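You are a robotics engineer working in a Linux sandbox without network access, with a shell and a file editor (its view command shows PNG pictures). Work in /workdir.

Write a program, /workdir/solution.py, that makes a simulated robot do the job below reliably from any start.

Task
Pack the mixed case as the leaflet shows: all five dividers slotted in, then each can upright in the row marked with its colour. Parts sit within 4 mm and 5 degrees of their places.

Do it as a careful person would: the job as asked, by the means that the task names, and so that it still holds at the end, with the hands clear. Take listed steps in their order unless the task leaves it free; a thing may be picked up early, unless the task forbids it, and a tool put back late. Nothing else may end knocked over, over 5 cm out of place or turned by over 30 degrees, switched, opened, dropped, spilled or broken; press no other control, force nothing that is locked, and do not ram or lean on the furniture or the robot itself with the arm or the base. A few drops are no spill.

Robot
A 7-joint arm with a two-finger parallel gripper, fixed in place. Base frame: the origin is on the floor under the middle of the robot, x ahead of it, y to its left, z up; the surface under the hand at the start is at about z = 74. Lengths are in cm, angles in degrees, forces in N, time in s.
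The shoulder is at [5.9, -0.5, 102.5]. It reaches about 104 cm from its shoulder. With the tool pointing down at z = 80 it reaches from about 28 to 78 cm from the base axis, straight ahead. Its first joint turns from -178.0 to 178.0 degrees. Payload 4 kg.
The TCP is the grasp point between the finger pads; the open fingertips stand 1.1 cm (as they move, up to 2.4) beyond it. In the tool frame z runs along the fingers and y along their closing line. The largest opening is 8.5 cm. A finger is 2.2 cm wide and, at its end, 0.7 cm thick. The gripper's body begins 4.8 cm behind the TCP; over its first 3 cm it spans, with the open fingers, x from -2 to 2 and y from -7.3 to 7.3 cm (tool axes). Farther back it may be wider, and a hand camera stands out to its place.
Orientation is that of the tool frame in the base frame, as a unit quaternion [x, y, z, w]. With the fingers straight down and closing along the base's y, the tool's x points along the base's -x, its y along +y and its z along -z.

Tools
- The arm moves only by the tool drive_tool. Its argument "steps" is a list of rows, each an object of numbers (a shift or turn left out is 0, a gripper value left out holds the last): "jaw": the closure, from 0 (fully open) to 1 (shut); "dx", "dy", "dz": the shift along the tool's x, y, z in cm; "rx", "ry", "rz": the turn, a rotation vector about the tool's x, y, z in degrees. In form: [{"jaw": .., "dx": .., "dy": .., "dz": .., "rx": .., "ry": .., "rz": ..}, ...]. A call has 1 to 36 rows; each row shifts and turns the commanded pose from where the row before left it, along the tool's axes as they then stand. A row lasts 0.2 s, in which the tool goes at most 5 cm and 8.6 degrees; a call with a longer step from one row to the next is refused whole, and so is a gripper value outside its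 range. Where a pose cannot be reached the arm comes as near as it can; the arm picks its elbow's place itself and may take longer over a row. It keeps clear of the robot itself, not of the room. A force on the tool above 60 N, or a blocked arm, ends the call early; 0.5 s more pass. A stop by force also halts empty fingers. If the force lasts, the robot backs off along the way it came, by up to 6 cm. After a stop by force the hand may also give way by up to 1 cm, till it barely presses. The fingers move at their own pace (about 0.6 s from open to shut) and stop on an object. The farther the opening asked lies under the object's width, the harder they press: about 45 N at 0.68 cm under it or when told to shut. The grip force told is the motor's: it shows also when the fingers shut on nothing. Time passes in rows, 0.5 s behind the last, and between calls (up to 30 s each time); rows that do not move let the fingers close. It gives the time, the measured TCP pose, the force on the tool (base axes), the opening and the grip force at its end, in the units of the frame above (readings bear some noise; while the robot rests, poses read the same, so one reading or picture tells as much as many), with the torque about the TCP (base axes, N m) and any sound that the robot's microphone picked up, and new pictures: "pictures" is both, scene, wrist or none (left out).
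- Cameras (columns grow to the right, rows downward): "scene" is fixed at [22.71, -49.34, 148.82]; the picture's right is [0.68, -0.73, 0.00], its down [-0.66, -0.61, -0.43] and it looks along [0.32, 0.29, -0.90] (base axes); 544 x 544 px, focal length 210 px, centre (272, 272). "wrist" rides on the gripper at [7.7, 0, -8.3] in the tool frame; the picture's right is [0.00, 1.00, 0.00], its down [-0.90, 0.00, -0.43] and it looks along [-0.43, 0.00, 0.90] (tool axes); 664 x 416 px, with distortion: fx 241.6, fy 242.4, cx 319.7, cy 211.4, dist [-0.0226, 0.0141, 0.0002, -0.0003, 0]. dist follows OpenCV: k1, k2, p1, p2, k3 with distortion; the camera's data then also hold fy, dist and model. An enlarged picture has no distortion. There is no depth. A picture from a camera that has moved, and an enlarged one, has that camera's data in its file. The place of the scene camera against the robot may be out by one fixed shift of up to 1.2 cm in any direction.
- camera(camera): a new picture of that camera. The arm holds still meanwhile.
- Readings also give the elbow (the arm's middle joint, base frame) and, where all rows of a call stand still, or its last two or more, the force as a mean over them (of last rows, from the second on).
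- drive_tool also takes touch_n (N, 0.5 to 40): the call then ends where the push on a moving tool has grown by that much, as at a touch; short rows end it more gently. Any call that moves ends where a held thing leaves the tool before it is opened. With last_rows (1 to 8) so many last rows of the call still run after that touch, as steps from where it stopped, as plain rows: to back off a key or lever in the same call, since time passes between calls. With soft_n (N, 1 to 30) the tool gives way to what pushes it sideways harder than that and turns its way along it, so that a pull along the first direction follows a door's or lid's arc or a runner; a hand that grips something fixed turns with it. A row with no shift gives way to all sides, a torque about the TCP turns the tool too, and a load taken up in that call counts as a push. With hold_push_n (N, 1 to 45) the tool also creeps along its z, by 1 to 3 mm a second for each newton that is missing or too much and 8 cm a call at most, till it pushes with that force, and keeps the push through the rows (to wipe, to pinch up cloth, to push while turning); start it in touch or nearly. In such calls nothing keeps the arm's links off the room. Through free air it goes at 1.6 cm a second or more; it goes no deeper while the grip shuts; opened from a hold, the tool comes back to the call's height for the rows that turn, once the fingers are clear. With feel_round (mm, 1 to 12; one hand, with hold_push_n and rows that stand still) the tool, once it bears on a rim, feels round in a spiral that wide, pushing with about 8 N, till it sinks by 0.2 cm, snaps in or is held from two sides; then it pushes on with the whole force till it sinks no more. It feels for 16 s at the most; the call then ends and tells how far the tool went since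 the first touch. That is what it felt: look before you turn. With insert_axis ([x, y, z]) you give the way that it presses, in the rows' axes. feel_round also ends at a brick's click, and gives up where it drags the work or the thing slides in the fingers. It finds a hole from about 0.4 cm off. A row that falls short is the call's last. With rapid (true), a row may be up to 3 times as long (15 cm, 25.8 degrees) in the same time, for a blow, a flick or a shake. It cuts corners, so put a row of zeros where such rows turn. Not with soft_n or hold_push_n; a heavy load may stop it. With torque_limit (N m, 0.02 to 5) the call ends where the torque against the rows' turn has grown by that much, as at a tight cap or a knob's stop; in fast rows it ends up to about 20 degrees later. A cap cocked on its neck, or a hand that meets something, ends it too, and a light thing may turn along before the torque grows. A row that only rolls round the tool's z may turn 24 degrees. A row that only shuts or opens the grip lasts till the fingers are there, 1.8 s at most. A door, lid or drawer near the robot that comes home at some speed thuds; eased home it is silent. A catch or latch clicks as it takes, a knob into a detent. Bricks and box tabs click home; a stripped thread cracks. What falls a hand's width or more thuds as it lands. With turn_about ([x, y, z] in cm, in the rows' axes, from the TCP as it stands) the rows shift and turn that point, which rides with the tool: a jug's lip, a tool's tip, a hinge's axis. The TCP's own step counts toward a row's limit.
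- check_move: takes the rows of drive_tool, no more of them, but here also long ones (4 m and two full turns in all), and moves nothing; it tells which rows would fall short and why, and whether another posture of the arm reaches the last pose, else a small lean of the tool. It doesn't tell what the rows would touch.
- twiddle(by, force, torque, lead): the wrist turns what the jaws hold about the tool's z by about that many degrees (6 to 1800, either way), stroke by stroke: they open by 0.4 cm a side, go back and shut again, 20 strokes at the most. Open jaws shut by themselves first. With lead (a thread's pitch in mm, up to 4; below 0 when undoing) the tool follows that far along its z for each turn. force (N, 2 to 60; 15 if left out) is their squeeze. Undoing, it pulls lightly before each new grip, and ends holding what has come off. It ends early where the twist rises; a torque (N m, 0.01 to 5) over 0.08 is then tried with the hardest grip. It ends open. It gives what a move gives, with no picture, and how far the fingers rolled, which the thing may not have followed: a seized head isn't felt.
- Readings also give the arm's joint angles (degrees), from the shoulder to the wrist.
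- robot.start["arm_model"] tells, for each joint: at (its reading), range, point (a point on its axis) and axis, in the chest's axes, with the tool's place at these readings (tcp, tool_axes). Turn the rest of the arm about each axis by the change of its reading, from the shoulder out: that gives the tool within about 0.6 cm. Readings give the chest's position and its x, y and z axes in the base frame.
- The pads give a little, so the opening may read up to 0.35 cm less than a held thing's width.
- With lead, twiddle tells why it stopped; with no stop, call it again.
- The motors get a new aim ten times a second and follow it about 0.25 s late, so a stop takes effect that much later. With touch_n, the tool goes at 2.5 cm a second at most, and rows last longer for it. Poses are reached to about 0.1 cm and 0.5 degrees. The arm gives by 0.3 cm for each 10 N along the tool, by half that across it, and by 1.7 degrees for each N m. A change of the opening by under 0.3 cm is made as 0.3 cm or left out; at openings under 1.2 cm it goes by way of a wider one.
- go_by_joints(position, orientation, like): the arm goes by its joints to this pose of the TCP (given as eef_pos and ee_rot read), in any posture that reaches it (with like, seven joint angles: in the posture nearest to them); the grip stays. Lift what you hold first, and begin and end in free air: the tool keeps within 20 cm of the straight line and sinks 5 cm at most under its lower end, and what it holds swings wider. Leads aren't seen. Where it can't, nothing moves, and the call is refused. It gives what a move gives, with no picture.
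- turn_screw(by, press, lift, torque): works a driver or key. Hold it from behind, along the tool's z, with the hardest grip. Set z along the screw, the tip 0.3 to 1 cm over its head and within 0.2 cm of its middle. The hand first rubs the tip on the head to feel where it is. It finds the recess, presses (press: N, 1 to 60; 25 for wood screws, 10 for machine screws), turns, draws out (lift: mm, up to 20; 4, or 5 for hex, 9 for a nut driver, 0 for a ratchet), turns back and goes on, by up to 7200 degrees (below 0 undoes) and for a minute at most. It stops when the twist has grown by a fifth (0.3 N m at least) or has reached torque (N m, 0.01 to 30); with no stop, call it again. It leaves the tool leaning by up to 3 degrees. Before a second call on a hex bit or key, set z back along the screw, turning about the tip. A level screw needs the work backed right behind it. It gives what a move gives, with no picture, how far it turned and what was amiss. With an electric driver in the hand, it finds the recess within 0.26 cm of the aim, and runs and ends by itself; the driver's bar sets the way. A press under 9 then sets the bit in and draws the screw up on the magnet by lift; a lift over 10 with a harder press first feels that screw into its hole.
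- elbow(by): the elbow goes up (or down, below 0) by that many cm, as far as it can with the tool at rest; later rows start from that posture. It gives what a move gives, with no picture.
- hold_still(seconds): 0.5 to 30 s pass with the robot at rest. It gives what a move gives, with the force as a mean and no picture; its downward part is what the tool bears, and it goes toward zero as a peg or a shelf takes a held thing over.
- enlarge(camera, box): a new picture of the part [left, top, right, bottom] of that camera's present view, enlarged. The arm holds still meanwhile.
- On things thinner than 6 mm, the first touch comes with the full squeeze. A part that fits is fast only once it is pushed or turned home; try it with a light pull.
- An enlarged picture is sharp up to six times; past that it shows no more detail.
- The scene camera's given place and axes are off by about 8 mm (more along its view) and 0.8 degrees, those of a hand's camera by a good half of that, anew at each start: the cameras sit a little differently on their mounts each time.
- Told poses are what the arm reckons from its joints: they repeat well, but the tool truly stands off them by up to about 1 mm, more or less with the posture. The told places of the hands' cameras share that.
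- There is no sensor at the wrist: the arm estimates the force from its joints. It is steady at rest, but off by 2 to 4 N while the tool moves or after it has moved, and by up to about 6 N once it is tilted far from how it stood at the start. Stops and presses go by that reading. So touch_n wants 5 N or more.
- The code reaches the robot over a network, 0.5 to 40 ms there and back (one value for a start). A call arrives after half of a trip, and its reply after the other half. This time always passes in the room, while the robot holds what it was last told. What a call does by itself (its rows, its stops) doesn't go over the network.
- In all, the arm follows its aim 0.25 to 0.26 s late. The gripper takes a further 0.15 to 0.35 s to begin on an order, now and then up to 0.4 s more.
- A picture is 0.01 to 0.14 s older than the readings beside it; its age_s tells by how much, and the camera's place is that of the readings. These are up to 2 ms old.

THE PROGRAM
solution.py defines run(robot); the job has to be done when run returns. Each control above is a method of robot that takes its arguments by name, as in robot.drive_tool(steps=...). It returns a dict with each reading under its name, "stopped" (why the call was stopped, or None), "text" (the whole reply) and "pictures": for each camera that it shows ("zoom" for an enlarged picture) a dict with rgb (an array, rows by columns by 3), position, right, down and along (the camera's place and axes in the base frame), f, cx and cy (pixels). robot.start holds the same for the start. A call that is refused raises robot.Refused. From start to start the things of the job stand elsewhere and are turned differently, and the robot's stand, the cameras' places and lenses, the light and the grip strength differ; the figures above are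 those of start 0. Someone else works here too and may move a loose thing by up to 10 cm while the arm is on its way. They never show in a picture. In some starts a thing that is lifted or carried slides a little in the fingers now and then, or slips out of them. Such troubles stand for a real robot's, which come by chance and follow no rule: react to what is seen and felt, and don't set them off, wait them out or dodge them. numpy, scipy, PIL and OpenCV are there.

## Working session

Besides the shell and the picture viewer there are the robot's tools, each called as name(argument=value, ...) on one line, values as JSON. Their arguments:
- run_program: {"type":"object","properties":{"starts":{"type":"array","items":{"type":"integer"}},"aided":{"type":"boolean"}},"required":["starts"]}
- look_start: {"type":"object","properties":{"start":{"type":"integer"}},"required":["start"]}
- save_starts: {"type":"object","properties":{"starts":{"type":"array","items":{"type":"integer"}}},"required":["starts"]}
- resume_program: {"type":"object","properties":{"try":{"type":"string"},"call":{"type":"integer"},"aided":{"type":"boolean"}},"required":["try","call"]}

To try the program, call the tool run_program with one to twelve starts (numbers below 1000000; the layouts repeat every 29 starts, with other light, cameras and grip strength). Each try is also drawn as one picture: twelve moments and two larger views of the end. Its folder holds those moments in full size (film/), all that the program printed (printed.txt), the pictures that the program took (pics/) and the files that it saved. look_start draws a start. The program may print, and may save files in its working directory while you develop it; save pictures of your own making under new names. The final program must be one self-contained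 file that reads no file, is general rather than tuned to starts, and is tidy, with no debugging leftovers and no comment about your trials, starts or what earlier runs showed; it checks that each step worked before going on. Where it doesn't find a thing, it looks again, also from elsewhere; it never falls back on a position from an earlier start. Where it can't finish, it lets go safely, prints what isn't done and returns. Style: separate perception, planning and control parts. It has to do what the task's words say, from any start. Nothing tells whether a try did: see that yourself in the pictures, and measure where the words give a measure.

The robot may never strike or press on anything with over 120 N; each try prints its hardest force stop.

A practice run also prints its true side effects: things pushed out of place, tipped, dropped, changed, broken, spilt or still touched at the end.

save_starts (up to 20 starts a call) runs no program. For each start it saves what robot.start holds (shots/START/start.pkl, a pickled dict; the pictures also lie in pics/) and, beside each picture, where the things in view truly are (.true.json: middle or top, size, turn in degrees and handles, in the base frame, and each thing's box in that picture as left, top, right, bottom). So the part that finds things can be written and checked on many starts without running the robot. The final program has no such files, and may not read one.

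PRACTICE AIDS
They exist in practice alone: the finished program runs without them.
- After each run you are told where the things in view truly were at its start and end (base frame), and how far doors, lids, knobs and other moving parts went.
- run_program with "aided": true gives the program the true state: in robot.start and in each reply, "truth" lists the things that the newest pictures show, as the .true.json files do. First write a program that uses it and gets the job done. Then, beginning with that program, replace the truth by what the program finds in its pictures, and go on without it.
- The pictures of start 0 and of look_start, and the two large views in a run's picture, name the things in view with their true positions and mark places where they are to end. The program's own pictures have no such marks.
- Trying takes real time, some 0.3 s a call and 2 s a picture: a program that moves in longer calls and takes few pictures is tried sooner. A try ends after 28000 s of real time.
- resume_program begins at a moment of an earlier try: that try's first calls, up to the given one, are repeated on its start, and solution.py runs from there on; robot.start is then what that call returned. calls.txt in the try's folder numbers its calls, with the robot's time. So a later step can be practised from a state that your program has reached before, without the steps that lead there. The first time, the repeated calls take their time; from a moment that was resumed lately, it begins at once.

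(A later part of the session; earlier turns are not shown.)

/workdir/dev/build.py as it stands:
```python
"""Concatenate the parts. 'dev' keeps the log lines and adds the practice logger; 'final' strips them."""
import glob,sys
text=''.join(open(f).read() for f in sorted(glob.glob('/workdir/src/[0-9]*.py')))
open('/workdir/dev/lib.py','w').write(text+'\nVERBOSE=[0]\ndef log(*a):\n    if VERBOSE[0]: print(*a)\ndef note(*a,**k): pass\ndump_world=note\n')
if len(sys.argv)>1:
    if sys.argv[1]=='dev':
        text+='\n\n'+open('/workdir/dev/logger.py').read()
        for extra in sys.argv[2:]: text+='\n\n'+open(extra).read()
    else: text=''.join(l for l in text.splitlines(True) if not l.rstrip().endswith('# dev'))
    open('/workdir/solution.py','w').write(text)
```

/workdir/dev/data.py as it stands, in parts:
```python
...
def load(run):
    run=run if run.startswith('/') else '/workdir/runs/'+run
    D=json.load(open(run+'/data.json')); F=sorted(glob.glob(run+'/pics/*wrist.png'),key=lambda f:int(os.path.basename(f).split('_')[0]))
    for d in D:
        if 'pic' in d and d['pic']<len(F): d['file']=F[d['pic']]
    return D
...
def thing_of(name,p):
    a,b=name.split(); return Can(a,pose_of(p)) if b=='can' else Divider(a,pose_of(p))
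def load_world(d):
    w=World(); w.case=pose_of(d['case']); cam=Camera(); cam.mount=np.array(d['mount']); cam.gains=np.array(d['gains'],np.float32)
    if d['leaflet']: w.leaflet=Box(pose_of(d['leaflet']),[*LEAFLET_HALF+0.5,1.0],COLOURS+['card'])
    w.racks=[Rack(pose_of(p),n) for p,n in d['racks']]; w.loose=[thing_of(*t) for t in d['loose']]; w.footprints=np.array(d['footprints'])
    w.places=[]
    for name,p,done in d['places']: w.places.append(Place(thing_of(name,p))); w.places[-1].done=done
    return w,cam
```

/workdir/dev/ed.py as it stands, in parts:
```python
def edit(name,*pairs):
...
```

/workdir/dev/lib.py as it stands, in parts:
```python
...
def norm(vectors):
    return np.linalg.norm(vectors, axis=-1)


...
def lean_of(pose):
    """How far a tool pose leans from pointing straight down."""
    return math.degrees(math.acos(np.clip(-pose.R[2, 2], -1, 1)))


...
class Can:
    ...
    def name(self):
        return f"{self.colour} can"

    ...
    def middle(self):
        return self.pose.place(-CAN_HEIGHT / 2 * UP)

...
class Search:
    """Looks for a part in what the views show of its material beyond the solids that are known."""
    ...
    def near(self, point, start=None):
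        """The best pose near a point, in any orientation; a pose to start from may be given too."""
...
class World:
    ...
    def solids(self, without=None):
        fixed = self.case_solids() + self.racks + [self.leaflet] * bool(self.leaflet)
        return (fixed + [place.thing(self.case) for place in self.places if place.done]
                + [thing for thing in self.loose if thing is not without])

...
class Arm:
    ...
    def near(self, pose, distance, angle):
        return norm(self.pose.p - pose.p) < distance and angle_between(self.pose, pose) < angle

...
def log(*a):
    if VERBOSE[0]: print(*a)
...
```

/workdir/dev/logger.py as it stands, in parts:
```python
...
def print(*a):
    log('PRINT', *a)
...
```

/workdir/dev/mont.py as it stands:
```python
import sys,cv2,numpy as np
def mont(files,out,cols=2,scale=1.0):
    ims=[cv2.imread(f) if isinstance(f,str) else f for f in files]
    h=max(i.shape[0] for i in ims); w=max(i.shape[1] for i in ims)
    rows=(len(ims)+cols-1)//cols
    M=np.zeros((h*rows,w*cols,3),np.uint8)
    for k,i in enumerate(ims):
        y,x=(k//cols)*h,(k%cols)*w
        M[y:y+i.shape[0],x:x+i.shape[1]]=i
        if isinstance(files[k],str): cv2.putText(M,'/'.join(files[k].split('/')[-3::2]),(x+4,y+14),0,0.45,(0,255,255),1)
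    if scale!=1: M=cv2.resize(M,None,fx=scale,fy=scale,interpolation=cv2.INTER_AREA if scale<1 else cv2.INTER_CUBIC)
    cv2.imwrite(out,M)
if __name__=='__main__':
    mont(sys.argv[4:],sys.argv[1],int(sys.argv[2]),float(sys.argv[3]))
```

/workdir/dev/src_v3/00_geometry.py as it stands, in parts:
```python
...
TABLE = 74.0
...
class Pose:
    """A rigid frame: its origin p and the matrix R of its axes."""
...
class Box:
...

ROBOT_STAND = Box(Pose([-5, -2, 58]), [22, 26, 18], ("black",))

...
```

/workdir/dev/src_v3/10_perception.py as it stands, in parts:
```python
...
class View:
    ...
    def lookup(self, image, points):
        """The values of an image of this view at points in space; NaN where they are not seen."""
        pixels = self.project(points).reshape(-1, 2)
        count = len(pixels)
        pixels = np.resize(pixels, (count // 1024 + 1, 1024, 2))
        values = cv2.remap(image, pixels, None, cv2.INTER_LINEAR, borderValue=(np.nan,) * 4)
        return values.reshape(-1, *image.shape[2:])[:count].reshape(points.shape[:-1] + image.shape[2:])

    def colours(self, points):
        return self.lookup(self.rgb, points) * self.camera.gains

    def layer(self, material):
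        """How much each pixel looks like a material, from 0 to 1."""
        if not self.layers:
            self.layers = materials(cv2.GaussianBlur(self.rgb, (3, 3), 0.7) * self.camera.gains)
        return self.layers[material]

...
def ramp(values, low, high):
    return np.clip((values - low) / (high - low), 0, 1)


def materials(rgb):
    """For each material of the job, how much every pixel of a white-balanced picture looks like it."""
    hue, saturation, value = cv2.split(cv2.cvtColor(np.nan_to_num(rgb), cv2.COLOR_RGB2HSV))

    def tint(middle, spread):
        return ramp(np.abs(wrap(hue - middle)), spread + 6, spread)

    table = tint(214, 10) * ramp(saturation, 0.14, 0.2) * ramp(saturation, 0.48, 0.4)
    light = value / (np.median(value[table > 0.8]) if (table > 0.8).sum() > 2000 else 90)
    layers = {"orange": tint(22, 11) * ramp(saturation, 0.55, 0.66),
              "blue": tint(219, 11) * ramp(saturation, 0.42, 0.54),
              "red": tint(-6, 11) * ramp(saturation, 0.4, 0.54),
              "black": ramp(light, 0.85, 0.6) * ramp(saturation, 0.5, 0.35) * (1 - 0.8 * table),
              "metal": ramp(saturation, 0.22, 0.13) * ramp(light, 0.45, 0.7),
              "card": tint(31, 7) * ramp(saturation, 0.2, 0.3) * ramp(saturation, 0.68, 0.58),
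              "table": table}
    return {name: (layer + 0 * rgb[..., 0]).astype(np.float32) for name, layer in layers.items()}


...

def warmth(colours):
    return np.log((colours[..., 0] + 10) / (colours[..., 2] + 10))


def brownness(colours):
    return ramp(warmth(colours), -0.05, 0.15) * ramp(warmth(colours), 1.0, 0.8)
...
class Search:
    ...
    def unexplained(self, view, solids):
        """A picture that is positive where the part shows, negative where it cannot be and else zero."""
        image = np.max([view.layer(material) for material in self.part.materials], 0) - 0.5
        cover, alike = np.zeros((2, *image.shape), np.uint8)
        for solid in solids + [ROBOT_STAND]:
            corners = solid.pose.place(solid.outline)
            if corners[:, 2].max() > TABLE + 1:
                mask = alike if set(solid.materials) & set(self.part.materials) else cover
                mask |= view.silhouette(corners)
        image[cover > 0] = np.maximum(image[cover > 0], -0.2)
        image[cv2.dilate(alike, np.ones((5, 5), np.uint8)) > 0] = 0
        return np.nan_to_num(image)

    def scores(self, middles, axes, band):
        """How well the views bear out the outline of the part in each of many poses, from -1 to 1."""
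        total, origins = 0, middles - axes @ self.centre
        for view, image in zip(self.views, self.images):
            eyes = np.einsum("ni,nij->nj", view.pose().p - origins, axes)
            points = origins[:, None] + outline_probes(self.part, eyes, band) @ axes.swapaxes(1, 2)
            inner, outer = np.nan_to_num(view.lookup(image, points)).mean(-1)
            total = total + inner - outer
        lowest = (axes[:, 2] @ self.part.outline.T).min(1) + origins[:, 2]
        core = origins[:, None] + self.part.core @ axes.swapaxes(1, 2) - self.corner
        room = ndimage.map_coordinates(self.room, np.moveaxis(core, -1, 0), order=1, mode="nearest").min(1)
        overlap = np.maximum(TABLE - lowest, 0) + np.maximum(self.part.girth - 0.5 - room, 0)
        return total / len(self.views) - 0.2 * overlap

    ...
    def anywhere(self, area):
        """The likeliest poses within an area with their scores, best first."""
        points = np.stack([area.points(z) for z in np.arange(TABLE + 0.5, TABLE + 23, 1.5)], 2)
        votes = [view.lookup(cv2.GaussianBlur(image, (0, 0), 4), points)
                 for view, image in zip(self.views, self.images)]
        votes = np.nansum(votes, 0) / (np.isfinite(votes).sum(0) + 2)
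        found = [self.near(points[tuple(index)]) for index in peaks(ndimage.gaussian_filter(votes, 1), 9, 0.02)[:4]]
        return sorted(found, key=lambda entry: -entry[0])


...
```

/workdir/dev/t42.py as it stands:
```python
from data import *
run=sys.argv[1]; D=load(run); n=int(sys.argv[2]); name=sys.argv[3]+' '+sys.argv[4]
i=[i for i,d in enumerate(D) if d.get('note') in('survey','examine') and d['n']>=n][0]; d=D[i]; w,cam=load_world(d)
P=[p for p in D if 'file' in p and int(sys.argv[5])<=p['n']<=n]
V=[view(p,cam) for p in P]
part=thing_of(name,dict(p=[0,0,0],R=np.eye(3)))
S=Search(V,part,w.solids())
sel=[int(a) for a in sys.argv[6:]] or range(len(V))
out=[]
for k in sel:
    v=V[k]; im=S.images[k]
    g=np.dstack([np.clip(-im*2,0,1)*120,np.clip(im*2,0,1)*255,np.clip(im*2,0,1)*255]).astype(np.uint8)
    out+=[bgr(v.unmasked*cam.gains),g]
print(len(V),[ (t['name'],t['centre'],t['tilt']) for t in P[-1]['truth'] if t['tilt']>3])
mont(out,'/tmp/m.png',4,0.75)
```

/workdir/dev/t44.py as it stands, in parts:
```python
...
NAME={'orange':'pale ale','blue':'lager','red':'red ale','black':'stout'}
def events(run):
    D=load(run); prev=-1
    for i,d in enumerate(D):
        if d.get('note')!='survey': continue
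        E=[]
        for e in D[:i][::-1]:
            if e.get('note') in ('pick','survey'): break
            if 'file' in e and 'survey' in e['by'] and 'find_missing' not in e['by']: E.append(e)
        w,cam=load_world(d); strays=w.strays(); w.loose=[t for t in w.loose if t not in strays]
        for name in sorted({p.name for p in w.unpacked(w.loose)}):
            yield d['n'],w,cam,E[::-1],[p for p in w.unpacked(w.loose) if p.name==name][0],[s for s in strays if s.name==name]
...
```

```bash
cd /workdir/dev; sed -i "s/if d.get('note')!='survey': continue/if d.get('note')!='survey' or 'case' not in d: continue/" t44.py;  (python3 t44.py divider '01[6-9]*' '02*' > /tmp/a_div.txt 2>&1 &  python3 t44.py can '01[6-9]*' '02*' > /tmp/a_can.txt 2>&1; wait); cat /tmp/a_div.txt /tmp/a_can.txt | cut -c1-220
```

```text
019_start10 206 short divider truth [([41.2, -10.5, 81.3], 0)] | 0.26[41, -9, 82]* 2s
019_start10 301 short divider truth [([47.0, 15.6, 79.5], 42)] | 0.35[47, 16, 79]* 0.34[47, 16, 79]* 3s
019_start10 372 short divider truth [([48.8, 20.9, 76.9], 90)] | 0.16[53, 21, 77] 0.14[43, 21, 77] 3s
019_start10 470 short divider truth [([49.0, 21.7, 76.9], 90)] | 0.38[49, 22, 77]* 0.38[49, 22, 77]* 3s
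019_start13 34 long divider truth [([53.2, 8.4, 78.3], 0)] | 0.19[54, 9, 80]* 0.05[53, -45, 82] 3s
019_start13 104 long divider truth [([53.5, 11.7, 78.3], 0), ([53.2, 8.4, 78.3], 0)] | 0.25[54, 10, 78]* 0.14[57, 9, 79] 0.02[61, -40, 79] 4s
019_start8 72 long divider truth [([48.1, 5.7, 79.5], 99)] | 0.61[48, 6, 79]* 0.41[49, 4, 79]* 3s
019_start8 221 long divider truth [([49.1, 5.3, 79.5], 87)] | 0.54[49, 5, 79]* 2s
019_start9 72 long divider truth [([55.7, -3.9, 78.7], 93)] | 0.71[56, -4, 79]* 2s
021_start30 136 long divider truth [([50.5, -8.9, 77.9], 0)] | 0.13[50, 14, 76] 2s
021_start30 198 long divider truth [([50.9, 11.1, 76.9], 90), ([50.5, -8.9, 77.9], 0)] | 0.46[51, 11, 77]* 2s
021_start30 256 long divider truth [([50.9, 11.6, 76.9], 90), ([50.5, -8.9, 77.9], 0)] | 0.45[51, 11, 77]* 0.21[46, 12, 77] 3s
021_start30 371 long divider truth [([49.1, 15.9, 77.5], 0), ([50.3, -7.2, 76.3], 59)] | 0.64[50, -7, 76]* 0.64[50, -7, 76]* 0.14[57, 8, 78] 4s
021_start30 422 long divider truth [([50.2, -7.3, 76.3], 59)] | 0.44[50, -7, 76]* 0.13[51, 10, 77] 3s
021_start37 105 long divider truth [([44.3, -1.5, 81.6], 17)] | 0s
021_start38 97 long divider truth [([46.9, 12.2, 76.9], 90)] | 0.45[47, 12, 77]* 0.15[39, 12, 77] 3s
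021_start40 135 long divider truth [([54.7, 4.1, 82.9], 6)] | 0.14[57, 17, 77] 2s
021_start40 201 long divider truth [([54.8, 3.6, 81.7], 90)] | 0.58[55, 4, 82]* 0.58[55, 4, 82]* 0.20[64, 17, 78] 0.11[53, -28, 80] 5s
021_start40 201 short divider truth [([48.8, -29.4, 78.3], 0)] | 0.52[51, 4, 82] 0.52[51, 4, 82] 0.27[54, 18, 77] 0.15[50, -28, 79]* 5s
019_start1 285 blue can truth [([47.8, 17.1, 84.6], 0)] | 0.12[47, 16, 86]* 2s
019_start1 473 red can truth [([-29.8, -43.4, 3.3], 90)] | 1s
019_start1 631 black can truth [] | 0.19[50, -8, 93] 0.17[42, 0, 84] 0.05[52, 64, 83] 0.04[89, 64, 79] 5s
019_start11 376 blue can truth [([41.4, 20.0, 77.3], 90)] | 0.47[41, 20, 77]* 2s
019_start12 283 orange can truth [([-52.3, 158.5, 3.3], 90)] | 1s
019_start12 333 orange can truth [([-52.3, 158.5, 3.3], 90), ([61.8, 79.1, 77.3], 90)] | 1s
019_start12 410 blue can truth [([68.4, 3.9, 77.3], 90)] | 0.37[69, 4, 77]* 2s
019_start12 674 blue can truth [([72.7, 18.4, 77.3], 90)] | 0.31[73, 18, 78]* 2s
019_start14 336 blue can truth [([29.9, -23.6, 84.7], 88)] | 0.33[30, -24, 84]* 2s
019_start14 382 blue can truth [([30.0, -23.1, 84.6], 89)] | 0.33[30, -23, 84]* 2s
019_start2 246 orange can truth [([62.7, 9.7, 84.6], 0)] | 0.12[58, 12, 81] 2s
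019_start2 310 orange can truth [([48.9, -1.0, 84.6], 91)] | 0.50[49, -1, 84]* 2s
019_start2 401 orange can truth [([40.7, 6.4, 77.3], 90)] | 0.22[40, 6, 77]* 2s
019_start2 717 red can truth [([79.7, -40.0, 77.3], 90)] | 0.11[79, -39, 78]* 2s
019_start2 783 red can truth [([45.5, -15.9, 88.1], 24), ([79.7, -40.0, 77.3], 90)] | 0.33[45, -16, 89]* 0.11[79, -40, 78]* 3s
020_start33 429 black can truth [([34.2, -43.2, 81.8], 0)] | 0.12[36, -7, 82] 0.05[77, 67, 86] 0.05[78, 67, 85] 0.03[52, 63, 91] 4s
020_start34 290 blue can truth [([59.8, 35.6, 77.3], 90)] | 0.37[60, 35, 77]* 1s
020_start36 429 black can truth [([31.8, -56.6, 81.8], 0)] | 0.10[34, -14, 83] 0.04[83, 61, 79] 0.03[47, 65, 83] 0.03[50, 63, 85] 4s
021_start31 250 black can truth [] | 0.20[41, -8, 84] 0.17[54, -22, 82] 0.13[54, -3, 87] 0.09[55, -4, 84] 4s
021_start31 508 black can truth [([42.3, -42.8, 84.9], 26)] | 0.19[41, -7, 85] 0.16[54, -23, 83] 0.10[55, -4, 86] 0.10[55, -4, 84] 5s
021_start31 618 red can truth [([38.8, -27.5, 77.3], 90)] | 0.22[39, -28, 80] 2s
021_start31 699 black can truth [([56.1, -30.2, 77.3], 90)] | 0.29[55, -27, 80] 0.13[40, 7, 85] 0.11[43, 6, 83] 0.11[49, -1, 86] 5s
021_start31 699 red can truth [([55.6, -73.8, 77.3], 90), ([39.0, -24.7, 77.3], 90)] | 0.48[39, -25, 77]* 0.15[55, -74, 78]* 3s
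021_start31 746 black can truth [([61.8, -39.2, 77.3], 90)] | 0.30[57, -20, 77] 0.13[41, 7, 84] 0.12[49, -7, 86] 0.11[43, 6, 84] 4s
021_start31 746 red can truth [([55.6, -73.8, 77.3], 90)] | 0.14[56, -74, 78]* 1s
021_start39 252 black can truth [] | 0.13[48, -6, 85] 0.13[42, -13, 84] 0.12[39, 7, 85] 0.12[48, 4, 84] 4s
021_start39 425 black can truth [([43.6, -28.1, 80.1], 90)] | 0.14[45, -13, 84] 0.12[48, 1, 85] 0.12[40, 7, 85] 0.10[48, 16, 81] 4s
021_start39 425 red can truth [([42.4, -50.9, 77.3], 90)] | 1s
021_start39 504 black can truth [([56.1, -49.7, 77.3], 90)] | 0.14[48, -7, 85] 0.13[39, 7, 85] 0.12[45, -13, 84] 0.11[44, 7, 86] 5s
021_start39 580 red can truth [([61.9, -18.2, 77.3], 90)] | 0.45[62, -18, 77]* 1s
021_start41 227 black can truth [] | 0.22[50, -6, 84] 0.20[53, 2, 85] 0.19[51, 2, 85] 0.12[54, -8, 85] 4s
021_start41 450 black can truth [] | 0.19[57, -18, 80] 0.14[46, 10, 84] 0.14[46, 10, 85] 0.12[53, 0, 86] 4s
021_start45 256 black can truth [] | 0.15[43, -23, 82] 0.13[42, -8, 84] 0.13[42, -8, 84] 0.13[35, -1, 84] 5s
021_start45 551 black can truth [] | 0.16[42, -23, 83] 0.14[42, -15, 85] 0.13[42, -8, 85] 0.12[41, 0, 82] 5s
021_start48 42 orange can truth [([29.5, 44.7, 81.8], 0)] | 0s
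021_start48 322 black can truth [([52.2, -49.1, 77.3], 90)] | 0.17[46, -18, 82] 0.17[53, -45, 82] 0.14[47, -10, 84] 0.12[43, 4, 84] 4s
021_start48 567 black can truth [([50.0, -49.2, 77.3], 90)] | 0.24[41, -47, 78] 0.16[46, -18, 82] 0.16[47, -11, 84] 0.11[42, 4, 84] 4s
021_start48 618 black can truth [([44.7, -49.4, 77.3], 90)] | 0.16[46, -11, 84] 0.14[47, 3, 83] 0.14[46, -4, 84] 0.13[42, -17, 85] 4s
021_start48 618 red can truth [([54.3, -45.5, 77.3], 90)] | 0.23[54, -45, 77]* 1s
021_start48 665 black can truth [([40.9, -50.0, 77.3], 90)] | 0.17[46, -11, 84] 0.14[46, -4, 84] 0.14[46, -4, 84] 0.13[42, -17, 85] 5s
021_start48 665 red can truth [([65.7, -62.6, 77.3], 90)] | 0.14[65, -63, 78]* 2s
021_start48 723 black can truth [([40.5, -49.9, 77.3], 90)] | 0.15[47, 3, 83] 0.14[46, -4, 84] 0.13[46, -14, 85] 0.13[46, -15, 84] 5s
021_start48 723 red can truth [([47.4, -52.2, 77.3], 90)] | 0.29[47, -52, 77]* 1s
021_start48 761 black can truth [([40.3, -51.6, 77.3], 90)] | 0.14[46, -4, 84] 0.14[47, 3, 84] 0.13[46, -15, 84] 0.12[42, -17, 85] 5s
021_start48 885 black can truth [([41.0, -51.3, 77.3], 90)] | 0.15[46, -11, 84] 0.15[46, -4, 84] 0.15[46, -4, 84] 0.13[42, -17, 85] 5s
021_start48 885 red can truth [([49.3, -52.5, 77.3], 90)] | 1s
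021_start48 946 black can truth [([62.9, -60.8, 77.3], 90)] | 0.17[46, -11, 84] 0.15[46, -4, 84] 0.15[46, -4, 84] 0.12[42, -17, 85] 5s
021_start48 946 red can truth [([73.2, -58.4, 77.3], 90)] | 0.12[73, -58, 78]* 2s
```

```bash
cd /workdir/dev; cat > /tmp/e.py <<'E'
import sys; sys.path.insert(0,'/workdir/dev')
from ed import edit
edit('00_geometry.py',('ROBOT_STAND = Box(Pose([-5, -2, 58]), [22, 26, 18], ("black",))','ROBOT_STAND = Box(Pose([-8, 2, TABLE]), [28, 26, 1.5], ("black",))'))
edit('10_perception.py',
('''              "black": ramp(light, 0.85, 0.6) * ramp(saturation, 0.5, 0.35) * (1 - 0.8 * table),
''','''              "black": ramp(light, 0.85, 0.6) * ramp(saturation, 0.5, 0.35) * (1 - 0.8 * table)
              * ramp(warmth(rgb), 0.13, 0.05),
'''),
('''def warmth(colours):
    return np.log((colours[..., 0] + 10) / (colours[..., 2] + 10))


''',''),
('''def materials(rgb):''','''def warmth(colours):
    return np.log((colours[..., 0] + 10) / (colours[..., 2] + 10))


def materials(rgb):'''),
(('''        """A picture that is positive where the part shows''','''        cover, alike'''),'''        """Two pictures, for inside and outside an outline: positive where the part shows, negative where not.

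        Where a known solid may hide the part or be taken for it, the first is NaN and the second near zero.
        """
        image = np.max([view.layer(material) for material in self.part.materials], 0) - 0.5
'''),
('''        image[cover > 0] = np.maximum(image[cover > 0], -0.2)
        image[cv2.dilate(alike, np.ones((5, 5), np.uint8)) > 0] = 0
        return np.nan_to_num(image)
''','''        image[cv2.dilate(alike, np.ones((7, 7), np.uint8)) > 0] = np.nan
        hidden = (cover > 0) & (image < 0)
        return np.where(hidden, np.float32("nan"), image), np.nan_to_num(np.where(hidden, 0.4 * image, image))
'''),
('''        for view, image in zip(self.views, self.images):
            eyes''','''        for view, images in zip(self.views, self.images):
            eyes'''),
('''            inner, outer = np.nan_to_num(view.lookup(image, points)).mean(-1)
            total = total + inner - outer
''','''            inner, outer = map(view.lookup, images, points)
            total = total + np.nan_to_num(inner - np.nan_to_num(outer)).mean(-1)
'''),
('''        votes = [view.lookup(cv2.GaussianBlur(image, (0, 0), 4), points)
                 for view, image in zip(self.views, self.images)]
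''','''        images = [cv2.dilate(cv2.GaussianBlur(image, (0, 0), 1), np.ones((11, 11))) for _, image in self.images]
        votes = [view.lookup(cv2.GaussianBlur(image, (0, 0), 3), points) for view, image in zip(self.views, images)]
'''),
('9, 0.02)[:4]]','9, 0.02)[:6]]'),
)
E
cat ed.py; python3 /tmp/e.py; sed -n '/^class Search/,/def scatter/p' ../src/10_perception.py
```

```text
def edit(name,*pairs):
    p='/workdir/src/'+name; s=open(p).read()
    for a,b in pairs:
        if isinstance(a,tuple):
            i=s.index(a[0]); j=s.index(a[1],i) if a[1] else len(s); s=s[:i]+b+s[j:]
        else:
            assert s.count(a)==1,(name,a,s.count(a)); s=s.replace(a,b)
    open(p,'w').write(s)
class Search:
    """Looks for a part in what the views show of its material beyond the solids that are known."""

    def __init__(self, views, part, solids):
        self.views, self.part, self.random = views, part, np.random.default_rng(0)
        self.centre = part.pose.local(part.middle)
        self.images = [self.unexplained(view, solids) for view in views]
        self.solids, self.corner, self.room = solids, None, None

    def map_room(self, point):
        """Tabulate the distance to the known solids round a point, in steps of 1 cm."""
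        self.corner = np.r_[point[:2] - 20, TABLE]
        grid = self.corner + lattice(range(41), range(41), range(28))
        distances = [solid.distance(grid) for solid in self.solids if solid.distance(point) < 24]
        self.room = np.min(distances + [grid[:, 2] - TABLE], 0).reshape(41, 41, 28)

    def unexplained(self, view, solids):
        """Two pictures, for inside and outside an outline: positive where the part shows, negative where not.

        Where a known solid may hide the part or be taken for it, the first is NaN and the second near zero.
        """
        image = np.max([view.layer(material) for material in self.part.materials], 0) - 0.5
        cover, alike = np.zeros((2, *image.shape), np.uint8)
        for solid in solids + [ROBOT_STAND]:
            corners = solid.pose.place(solid.outline)
            if corners[:, 2].max() > TABLE + 1:
                mask = alike if set(solid.materials) & set(self.part.materials) else cover
                mask |= view.silhouette(corners)
        image[cv2.dilate(alike, np.ones((7, 7), np.uint8)) > 0] = np.nan
        hidden = (cover > 0) & (image < 0)
        return np.where(hidden, np.float32("nan"), image), np.nan_to_num(np.where(hidden, 0.4 * image, image))

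    def scores(self, middles, axes, band):
        """How well the views bear out the outline of the part in each of many poses, from -1 to 1."""
        total, origins = 0, middles - axes @ self.centre
        for view, images in zip(self.views, self.images):
            eyes = np.einsum("ni,nij->nj", view.pose().p - origins, axes)
            points = origins[:, None] + outline_probes(self.part, eyes, band) @ axes.swapaxes(1, 2)
            inner, outer = map(view.lookup, images, points)
            total = total + np.nan_to_num(inner - np.nan_to_num(outer)).mean(-1)
        lowest = (axes[:, 2] @ self.part.outline.T).min(1) + origins[:, 2]
        core = origins[:, None] + self.part.core @ axes.swapaxes(1, 2) - self.corner
        room = ndimage.map_coordinates(self.room, np.moveaxis(core, -1, 0), order=1, mode="nearest").min(1)
        overlap = np.maximum(TABLE - lowest, 0) + np.maximum(self.part.girth - 0.5 - room, 0)
        return total / len(self.views) - 0.2 * overlap

    def scatter(self, middles, axes, size, count):
```

```bash
cd /workdir/dev; cat > t47.py <<'E'
"""Search.near on recorded examinations."""
from data import *
from t44 import NAME
for run in sorted(sum([glob.glob('/workdir/runs/'+a) for a in sys.argv[2:]],[])):
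    D=load(run); seen=set()
    for i,d in enumerate(D):
        if d.get('note')!='examine' or 'case' not in d or sys.argv[1] not in d['thing']: continue
        w,cam=load_world(d); E=[e for e in D[:i] if 'file' in e][-d['views']:]
        guess=thing_of(d['thing'],d['guess']); key=(d['thing'],str((guess.middle/3).round()))
        if key in seen: continue
        seen.add(key)
        a,b=guess.name.split(); name=guess.name if b=='divider' else NAME[a]+' can'
        V=[view(e,cam) for e in E]
        s,f=Search(V,guess,w.solids()).near(guess.middle,guess.pose)
        T=[t for t in E[-1]['truth'] if t['name']==name]; t=min(T,key=lambda t:norm(f.middle-t['centre']),default=None)
        e=norm(f.middle-t['centre']) if t else 99
        print('%s %.2f (was %.2f) err %.2f'%('T' if e<2.5 else 'F',s,d['score'],e),run[14:],d['n'],guess.name,f.middle.round(1),'tilt',round(180-lean_of(f.pose)),t and t['tilt'],flush=True)
E
(python3 t44.py divider '01[6-9]*' '02*' > /tmp/b_div.txt 2>&1;  python3 t47.py divider '01[6-9]*' '02*' > /tmp/c_div.txt 2>&1 ) &  python3 t44.py can '01[6-9]*' '02*' > /tmp/b_can.txt 2>&1; wait; cat /tmp/b_div.txt /tmp/b_can.txt | cut -c1-190; sort /tmp/c_div.txt | cut -c1-120
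```

```text
019_start10 206 short divider truth [([41.2, -10.5, 81.3], 0)] | 0.23[41, -10, 82]* 0.18[41, -10, 81]* 0.03[27, 48, 87] 0.02[77, 47, 79] 0.01[42, 41, 86] 7s
019_start10 301 short divider truth [([47.0, 15.6, 79.5], 42)] | 0.32[47, 16, 79]* 0.32[47, 16, 79]* 0.03[27, 49, 88] 0.03[41, 41, 88] 0.02[77, 47, 79] 7s
019_start10 372 short divider truth [([48.8, 20.9, 76.9], 90)] | 0.36[49, 21, 77]* 0.35[49, 21, 77]* 0.03[27, 49, 88] 0.02[68, 44, 85] 0.02[43, 41, 86] 7s
019_start10 470 short divider truth [([49.0, 21.7, 76.9], 90)] | 0.36[49, 22, 77]* 0.15[53, 22, 77] 0.03[27, 49, 86] 0.02[77, 47, 79] 0.02[43, 41, 87] 7s
019_start13 34 long divider truth [([53.2, 8.4, 78.3], 0)] | 0.17[53, 8, 78]* 0.02[63, -43, 84] 0.01[78, 31, 77] 0.01[69, 42, 82] 0.00[65, 36, 81] 0.00[29, 53, 79] 8s
019_start13 104 long divider truth [([53.5, 11.7, 78.3], 0), ([53.2, 8.4, 78.3], 0)] | 0.21[54, 10, 78]* 0.13[61, 9, 78] 0.13[44, 16, 88] 0.01[47, -57, 83] 0.01[73, 33, 82] 0.01[59, 46, 86] 
019_start8 72 long divider truth [([48.1, 5.7, 79.5], 99)] | 0.60[48, 6, 79]* 0.38[51, 2, 78] 0.03[36, 47, 86] 0.01[45, 52, 90] 0.01[61, 47, 84] 0.01[69, -44, 85] 8s
019_start8 221 long divider truth [([49.1, 5.3, 79.5], 87)] | 0.53[49, 5, 79]* 0.03[37, 46, 85] 0.02[56, 24, 84] 0.02[50, 34, 88] 0.01[43, -51, 85] 0.01[84, -43, 84] 8s
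019_start9 72 long divider truth [([55.7, -3.9, 78.7], 93)] | 0.70[56, -4, 79]* 0.05[58, -60, 80] 0.05[44, -50, 82] 0.03[46, 35, 86] 0.01[58, 42, 88] 0.01[37, 50, 80] 7s
021_start30 136 long divider truth [([50.5, -8.9, 77.9], 0)] | 0.28[50, -9, 78]* 0.17[47, -7, 77] 0.13[57, -10, 80] 0.12[56, 12, 77] 0.01[70, -55, 77] 0.01[54, 50, 81] 7s
021_start30 198 long divider truth [([50.9, 11.1, 76.9], 90), ([50.5, -8.9, 77.9], 0)] | 0.44[51, 11, 77]* 0.28[50, -9, 78]* 0.18[48, -7, 77] 0.14[60, 1, 82] 0.01[56, 49, 82] 0.01[69, -53, 7
021_start30 256 long divider truth [([50.9, 11.6, 76.9], 90), ([50.5, -8.9, 77.9], 0)] | 0.43[51, 11, 77]* 0.20[46, 12, 77] 0.19[51, -11, 80] 0.15[47, -6, 79] 0.03[74, -49, 82] 0.01[56, 48, 
021_start30 371 long divider truth [([49.1, 15.9, 77.5], 0), ([50.3, -7.2, 76.3], 59)] | 0.64[50, -7, 76]* 0.45[48, -7, 76]* 0.17[53, 4, 76] 0.11[49, 15, 87] 0.01[69, -54, 77] 0.01[55, 45, 8
021_start30 422 long divider truth [([50.2, -7.3, 76.3], 59)] | 0.42[50, -7, 76]* 0.14[57, 8, 78] 0.11[50, 12, 88] 0.03[32, 41, 90] 0.03[55, -59, 85] 0.00[53, 45, 83] 8s
021_start37 105 long divider truth [([44.3, -1.5, 81.6], 17)] | 0.17[40, 2, 79] 0.13[44, -11, 77] 0.02[51, 45, 83] 0.01[53, 34, 82] 0.01[38, 44, 88] 6s
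021_start38 97 long divider truth [([46.9, 12.2, 76.9], 90)] | 0.14[42, 12, 77] 0.11[55, 13, 77] 0.04[45, -51, 84] 0.03[58, -46, 82] 0.02[46, 34, 92] 0.00[69, 48, 79] 8s
021_start40 135 long divider truth [([54.7, 4.1, 82.9], 6)] | 0.18[47, 4, 82] 0.17[62, 4, 83] 0.11[52, 12, 91] 0.08[54, 17, 80] 0.03[43, 54, 86] 0.03[53, 46, 87] 7s
021_start40 201 long divider truth [([54.8, 3.6, 81.7], 90)] | 0.58[55, 4, 82]* 0.57[55, 4, 82]* 0.11[51, 14, 81] 0.09[53, -29, 79] 0.08[45, -29, 79] 0.01[54, 38, 90] 8s
021_start40 201 short divider truth [([48.8, -29.4, 78.3], 0)] | 0.51[51, 4, 82] 0.50[58, 4, 82] 0.47[51, 4, 82] 0.12[49, -28, 79]* 0.11[44, -24, 83] 0.02[53, 49, 86] 7s
019_start1 285 blue can truth [([47.8, 17.1, 84.6], 0)] | 0.11[47, 21, 82] 2s
019_start1 473 red can truth [([-29.8, -43.4, 3.3], 90)] | 1s
019_start1 631 black can truth [] | 0.20[50, -8, 93] 0.05[52, 64, 83] 0.04[51, 64, 83] 0.03[88, 61, 79] 0.03[73, 66, 80] 0.03[27, 66, 82] 7s
019_start11 376 blue can truth [([41.4, 20.0, 77.3], 90)] | 0.46[41, 20, 77]* 0.06[45, 23, 90] 3s
019_start12 283 orange can truth [([-52.3, 158.5, 3.3], 90)] | 0.02[44, -1, 84] 2s
019_start12 333 orange can truth [([-52.3, 158.5, 3.3], 90), ([61.8, 79.1, 77.3], 90)] | 0.04[55, 68, 91] 0.01[40, -9, 86] 3s
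019_start12 410 blue can truth [([68.4, 3.9, 77.3], 90)] | 0.36[69, 4, 77]* 2s
019_start12 674 blue can truth [([72.7, 18.4, 77.3], 90)] | 0.30[73, 18, 78]* 2s
019_start14 336 blue can truth [([29.9, -23.6, 84.7], 88)] | 0.34[30, -24, 84]* 2s
019_start14 382 blue can truth [([30.0, -23.1, 84.6], 89)] | 0.35[30, -23, 84]* 2s
019_start2 246 orange can truth [([62.7, 9.7, 84.6], 0)] | 0.10[63, 11, 80] 2s
019_start2 310 orange can truth [([48.9, -1.0, 84.6], 91)] | 0.48[49, -1, 84]* 2s
019_start2 401 orange can truth [([40.7, 6.4, 77.3], 90)] | 0.19[40, 6, 77]* 2s
019_start2 717 red can truth [([79.7, -40.0, 77.3], 90)] | 0.11[79, -39, 78]* 2s
019_start2 783 red can truth [([45.5, -15.9, 88.1], 24), ([79.7, -40.0, 77.3], 90)] | 0.30[45, -16, 88]* 0.11[79, -40, 78]* 3s
020_start33 429 black can truth [([34.2, -43.2, 81.8], 0)] | 0.11[24, 5, 78] 0.10[24, 2, 78] 0.09[35, -42, 81]* 0.05[77, 68, 84] 0.03[37, 66, 92] 0.01[58, 2, 79] 7s
020_start34 290 blue can truth [([59.8, 35.6, 77.3], 90)] | 0.37[60, 35, 77]* 0.07[59, 20, 95] 3s
020_start36 429 black can truth [([31.8, -56.6, 81.8], 0)] | 0.06[32, -57, 81]* 0.04[23, -2, 83] 0.04[79, 64, 84] 0.03[48, 65, 82] 0.02[32, 56, 82] 0.00[54, 1, 83] 7s
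021_start31 250 black can truth [] | 0.13[25, -5, 81] 0.04[41, 55, 85] 0.04[51, 55, 84] 0.04[46, -39, 80] 0.03[56, 2, 85] 0.02[59, -10, 86] 7s
021_start31 508 black can truth [([42.3, -42.8, 84.9], 26)] | 0.09[40, -42, 86] 0.08[40, -41, 86] 0.05[46, 55, 85] 0.03[56, 1, 85] 0.03[58, 55, 82] 0.02[60, -20, 85] 7s
021_start31 618 red can truth [([38.8, -27.5, 77.3], 90)] | 0.21[39, -28, 80] 0.12[42, -33, 82] 3s
021_start31 699 black can truth [([56.1, -30.2, 77.3], 90)] | 0.27[55, -27, 79] 0.07[22, -1, 79] 0.04[84, 51, 80] 0.04[71, 51, 80] 0.03[30, 51, 80] 0.01[56, 13, 80] 7s
021_start31 699 red can truth [([55.6, -73.8, 77.3], 90), ([39.0, -24.7, 77.3], 90)] | 0.46[39, -25, 77]* 0.14[55, -74, 78]* 0.04[53, -64, 92] 3s
021_start31 746 black can truth [([61.8, -39.2, 77.3], 90)] | 0.25[57, -20, 78] 0.17[61, -36, 78] 0.07[22, -1, 80] 0.04[90, 52, 79] 0.04[54, 56, 83] 0.02[49, 9, 86] 6s
021_start31 746 red can truth [([55.6, -73.8, 77.3], 90)] | 0.14[55, -74, 78]* 0.04[48, -62, 96] 3s
021_start39 252 black can truth [] | 0.18[29, -27, 78] 0.05[34, 5, 85] 0.05[94, 38, 78] 0.04[50, 64, 82] 0.04[44, 8, 85] 0.03[84, 68, 80] 7s
021_start39 425 black can truth [([43.6, -28.1, 80.1], 90)] | 0.23[43, -28, 80]* 0.19[29, -27, 78] 0.05[95, 40, 77] 0.03[48, 8, 85] 0.03[82, 67, 82] 0.03[51, 67, 78] 7s
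021_start39 425 red can truth [([42.4, -50.9, 77.3], 90)] | 0.31[42, -51, 77]* 1s
021_start39 504 black can truth [([56.1, -49.7, 77.3], 90)] | 0.28[28, -27, 77] 0.21[56, -50, 77]* 0.04[94, 37, 78] 0.04[48, 11, 85] 0.03[79, 63, 79] 0.03[48, 66, 80] 6s
021_start39 580 red can truth [([61.9, -18.2, 77.3], 90)] | 0.42[62, -18, 77]* 0.05[49, -14, 87] 3s
021_start41 227 black can truth [] | 0.32[50, -6, 84] 0.07[53, 7, 84] 0.04[59, -11, 85] 0.04[89, 64, 78] 0.04[28, 6, 81] 0.03[62, 67, 79] 7s
021_start41 450 black can truth [] | 0.20[56, -46, 78] 0.14[57, -18, 80] 0.09[26, 1, 82] 0.08[52, 15, 85] 0.05[92, 62, 82] 0.03[59, 65, 82] 6s
021_start45 256 black can truth [] | 0.05[28, -2, 87] 0.04[42, -5, 85] 0.04[82, 15, 86] 0.03[18, -35, 84] 0.03[52, 56, 83] 0.02[47, -31, 81] 6s
021_start45 551 black can truth [] | 0.06[43, -22, 84] 0.05[42, -3, 84] 0.04[79, 15, 89] 0.03[52, 56, 83] 0.02[32, 58, 78] 0.00[15, 0, 81] 7s
021_start48 42 orange can truth [([29.5, 44.7, 81.8], 0)] | 0.05[30, 40, 80] 0.03[34, 39, 92] 0.01[45, -31, 86] 0.01[33, 21, 90] 5s
021_start48 322 black can truth [([52.2, -49.1, 77.3], 90)] | 0.11[52, -46, 79] 0.10[47, 1, 84] 0.09[46, -21, 85] 0.09[33, 4, 83] 0.07[32, -17, 84] 0.03[45, 63, 78] 7s
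021_start48 567 black can truth [([50.0, -49.2, 77.3], 90)] | 0.18[42, -47, 79] 0.11[47, -20, 88] 0.11[34, 4, 84] 0.09[41, 4, 84] 0.04[36, -11, 86] 0.03[54, 61, 81] 7s
021_start48 618 black can truth [([44.7, -49.4, 77.3], 90)] | 0.20[39, -47, 78] 0.13[46, -15, 84] 0.08[33, 3, 83] 0.06[33, -3, 85] 0.03[45, 62, 78] 0.02[51, 3, 85] 6s
021_start48 618 red can truth [([54.3, -45.5, 77.3], 90)] | 0.20[54, -45, 77]* 1s
021_start48 665 black can truth [([40.9, -50.0, 77.3], 90)] | 0.14[37, -48, 78] 0.11[46, -18, 82] 0.09[29, 4, 86] 0.09[32, -3, 84] 0.03[48, 62, 78] 0.02[41, 13, 80] 7s
021_start48 665 red can truth [([65.7, -62.6, 77.3], 90)] | 0.13[65, -63, 78]* 1s
021_start48 723 black can truth [([40.5, -49.9, 77.3], 90)] | 0.15[36, -48, 79] 0.11[46, -18, 83] 0.11[33, 3, 85] 0.03[51, 3, 85] 0.03[45, 62, 78] 0.00[18, -9, 83] 6s
021_start48 723 red can truth [([47.4, -52.2, 77.3], 90)] | 0.30[47, -52, 77]* 1s
021_start48 761 black can truth [([40.3, -51.6, 77.3], 90)] | 0.14[36, -47, 77] 0.12[46, -15, 84] 0.12[33, 3, 85] 0.03[45, 62, 78] 0.03[54, 62, 79] 0.02[42, 14, 81] 6s
021_start48 885 black can truth [([41.0, -51.3, 77.3], 90)] | 0.15[37, -48, 78] 0.11[46, -14, 85] 0.09[32, 4, 83] 0.06[33, -3, 85] 0.03[54, 62, 79] 0.02[45, 14, 82] 6s
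021_start48 885 red can truth [([49.3, -52.5, 77.3], 90)] | 0.33[49, -52, 78]* 2s
021_start48 946 black can truth [([62.9, -60.8, 77.3], 90)] | 0.14[46, -15, 84] 0.11[49, -55, 78] 0.09[40, 3, 86] 0.05[63, -58, 79] 0.03[48, 61, 80] 0.02[41, 13, 80] 6s
021_start48 946 red can truth [([73.2, -58.4, 77.3], 90)] | 0.10[73, -58, 78]* 0.00[18, -8, 82] 2s
F 0.01 (was 0.09) err 54.69 019_start13 80 long divider [ 59.  -45.9  81.9] tilt 13 0
F 0.02 (was 0.11) err 49.95 019_start13 104 long divider [ 59.1 -40.8  84.2] tilt 166 0
F 0.17 (was 0.22) err 4.30 021_start30 112 long divider [46.3 14.7 76.1] tilt 99 0
F 0.17 (was 0.24) err 4.15 021_start30 136 long divider [46.4 14.8 76.2] tilt 86 0
F 0.18 (was 0.24) err 7.29 021_start40 135 long divider [64.4 17.1 78.8] tilt 58 0
F 0.20 (was 0.23) err 7.43 021_start40 110 long divider [50.3 17.7 76.6] tilt 83 0
F 0.27 (was 0.36) err 41.54 021_start40 201 short divider [60.6 17.3 77.8] tilt 111 0
T 0.13 (was 0.19) err 1.21 019_start10 206 short divider [ 41.9 -11.5  81. ] tilt 15 0
T 0.25 (was 0.30) err 0.30 019_start10 500 short divider [40.1 -1.8 82. ] tilt 89 90
T 0.26 (was 0.35) err 0.62 019_start10 214 short divider [ 41.4 -10.6  81.9] tilt 4 0
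T 0.31 (was 0.49) err 1.46 019_start14 160 short divider [ 42.  -43.6  79.7] tilt 169 0
T 0.34 (was 0.40) err 1.16 019_start13 152 long divider [53.7  9.4 78. ] tilt 85 0
T 0.35 (was 0.36) err 1.77 021_start30 303 long divider [49.8 14.9 88.5] tilt 88 90
T 0.45 (was 0.39) err 0.80 019_start13 34 long divider [53.3  8.4 79.1] tilt 175 0
T 0.46 (was 0.49) err 0.13 019_start10 602 short divider [ 41.7 -33.   86.4] tilt 90 90
T 0.50 (was 0.53) err 0.19 019_start10 301 short divider [47.2 15.7 79.4] tilt 137 42
T 0.55 (was 0.56) err 0.12 019_start10 551 short divider [48.8 21.  78.5] tilt 89 92
T 0.57 (was 0.56) err 0.42 021_start30 276 long divider [50.1 -6.4 82.3] tilt 91 90
T 0.58 (was 0.59) err 0.15 019_start8 129 long divider [50.7 26.  83.9] tilt 89 90
T 0.64 (was 0.65) err 0.11 019_start10 372 short divider [48.9 21.  76.9] tilt 90 90
T 0.70 (was 0.72) err 0.10 019_start8 229 long divider [49.2  5.3 79.4] tilt 93 87
T 0.72 (was 0.69) err 0.14 021_start38 97 long divider [47.  12.3 77. ] tilt 88 90
T 0.72 (was 0.73) err 0.28 021_start40 193 long divider [54.6  3.8 81.8] tilt 91 90
T 0.75 (was 0.73) err 0.20 021_start30 182 long divider [50.9 10.9 76.9] tilt 91 90
T 0.75 (was 0.76) err 0.17 019_start8 72 long divider [48.3  5.7 79.5] tilt 99 99
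T 0.88 (was 0.88) err 0.19 019_start9 72 long divider [55.8 -4.1 78.7] tilt 92 93
```

```bash
cd /workdir/dev; sed -i 's/v=V\[k\]; im=S.images\[k\]/v=V[k]; im=S.images[k][1]/' t42.py; rm -f /tmp/m.png; python3 t42.py 021_start48 313 black can 305 0 1 2 3; cp /tmp/m.png /tmp/m1.png;  python3 t42.py 021_start48 251 black can 225 0 1 2 9; python3 mont.py /tmp/m2.png 1 1 /tmp/m1.png /tmp/m.png
```

```text
4 [('stout can', [52.2, -49.1, 77.3], 90)]
12 [('stout can', [52.2, -49.1, 77.3], 90)]
```

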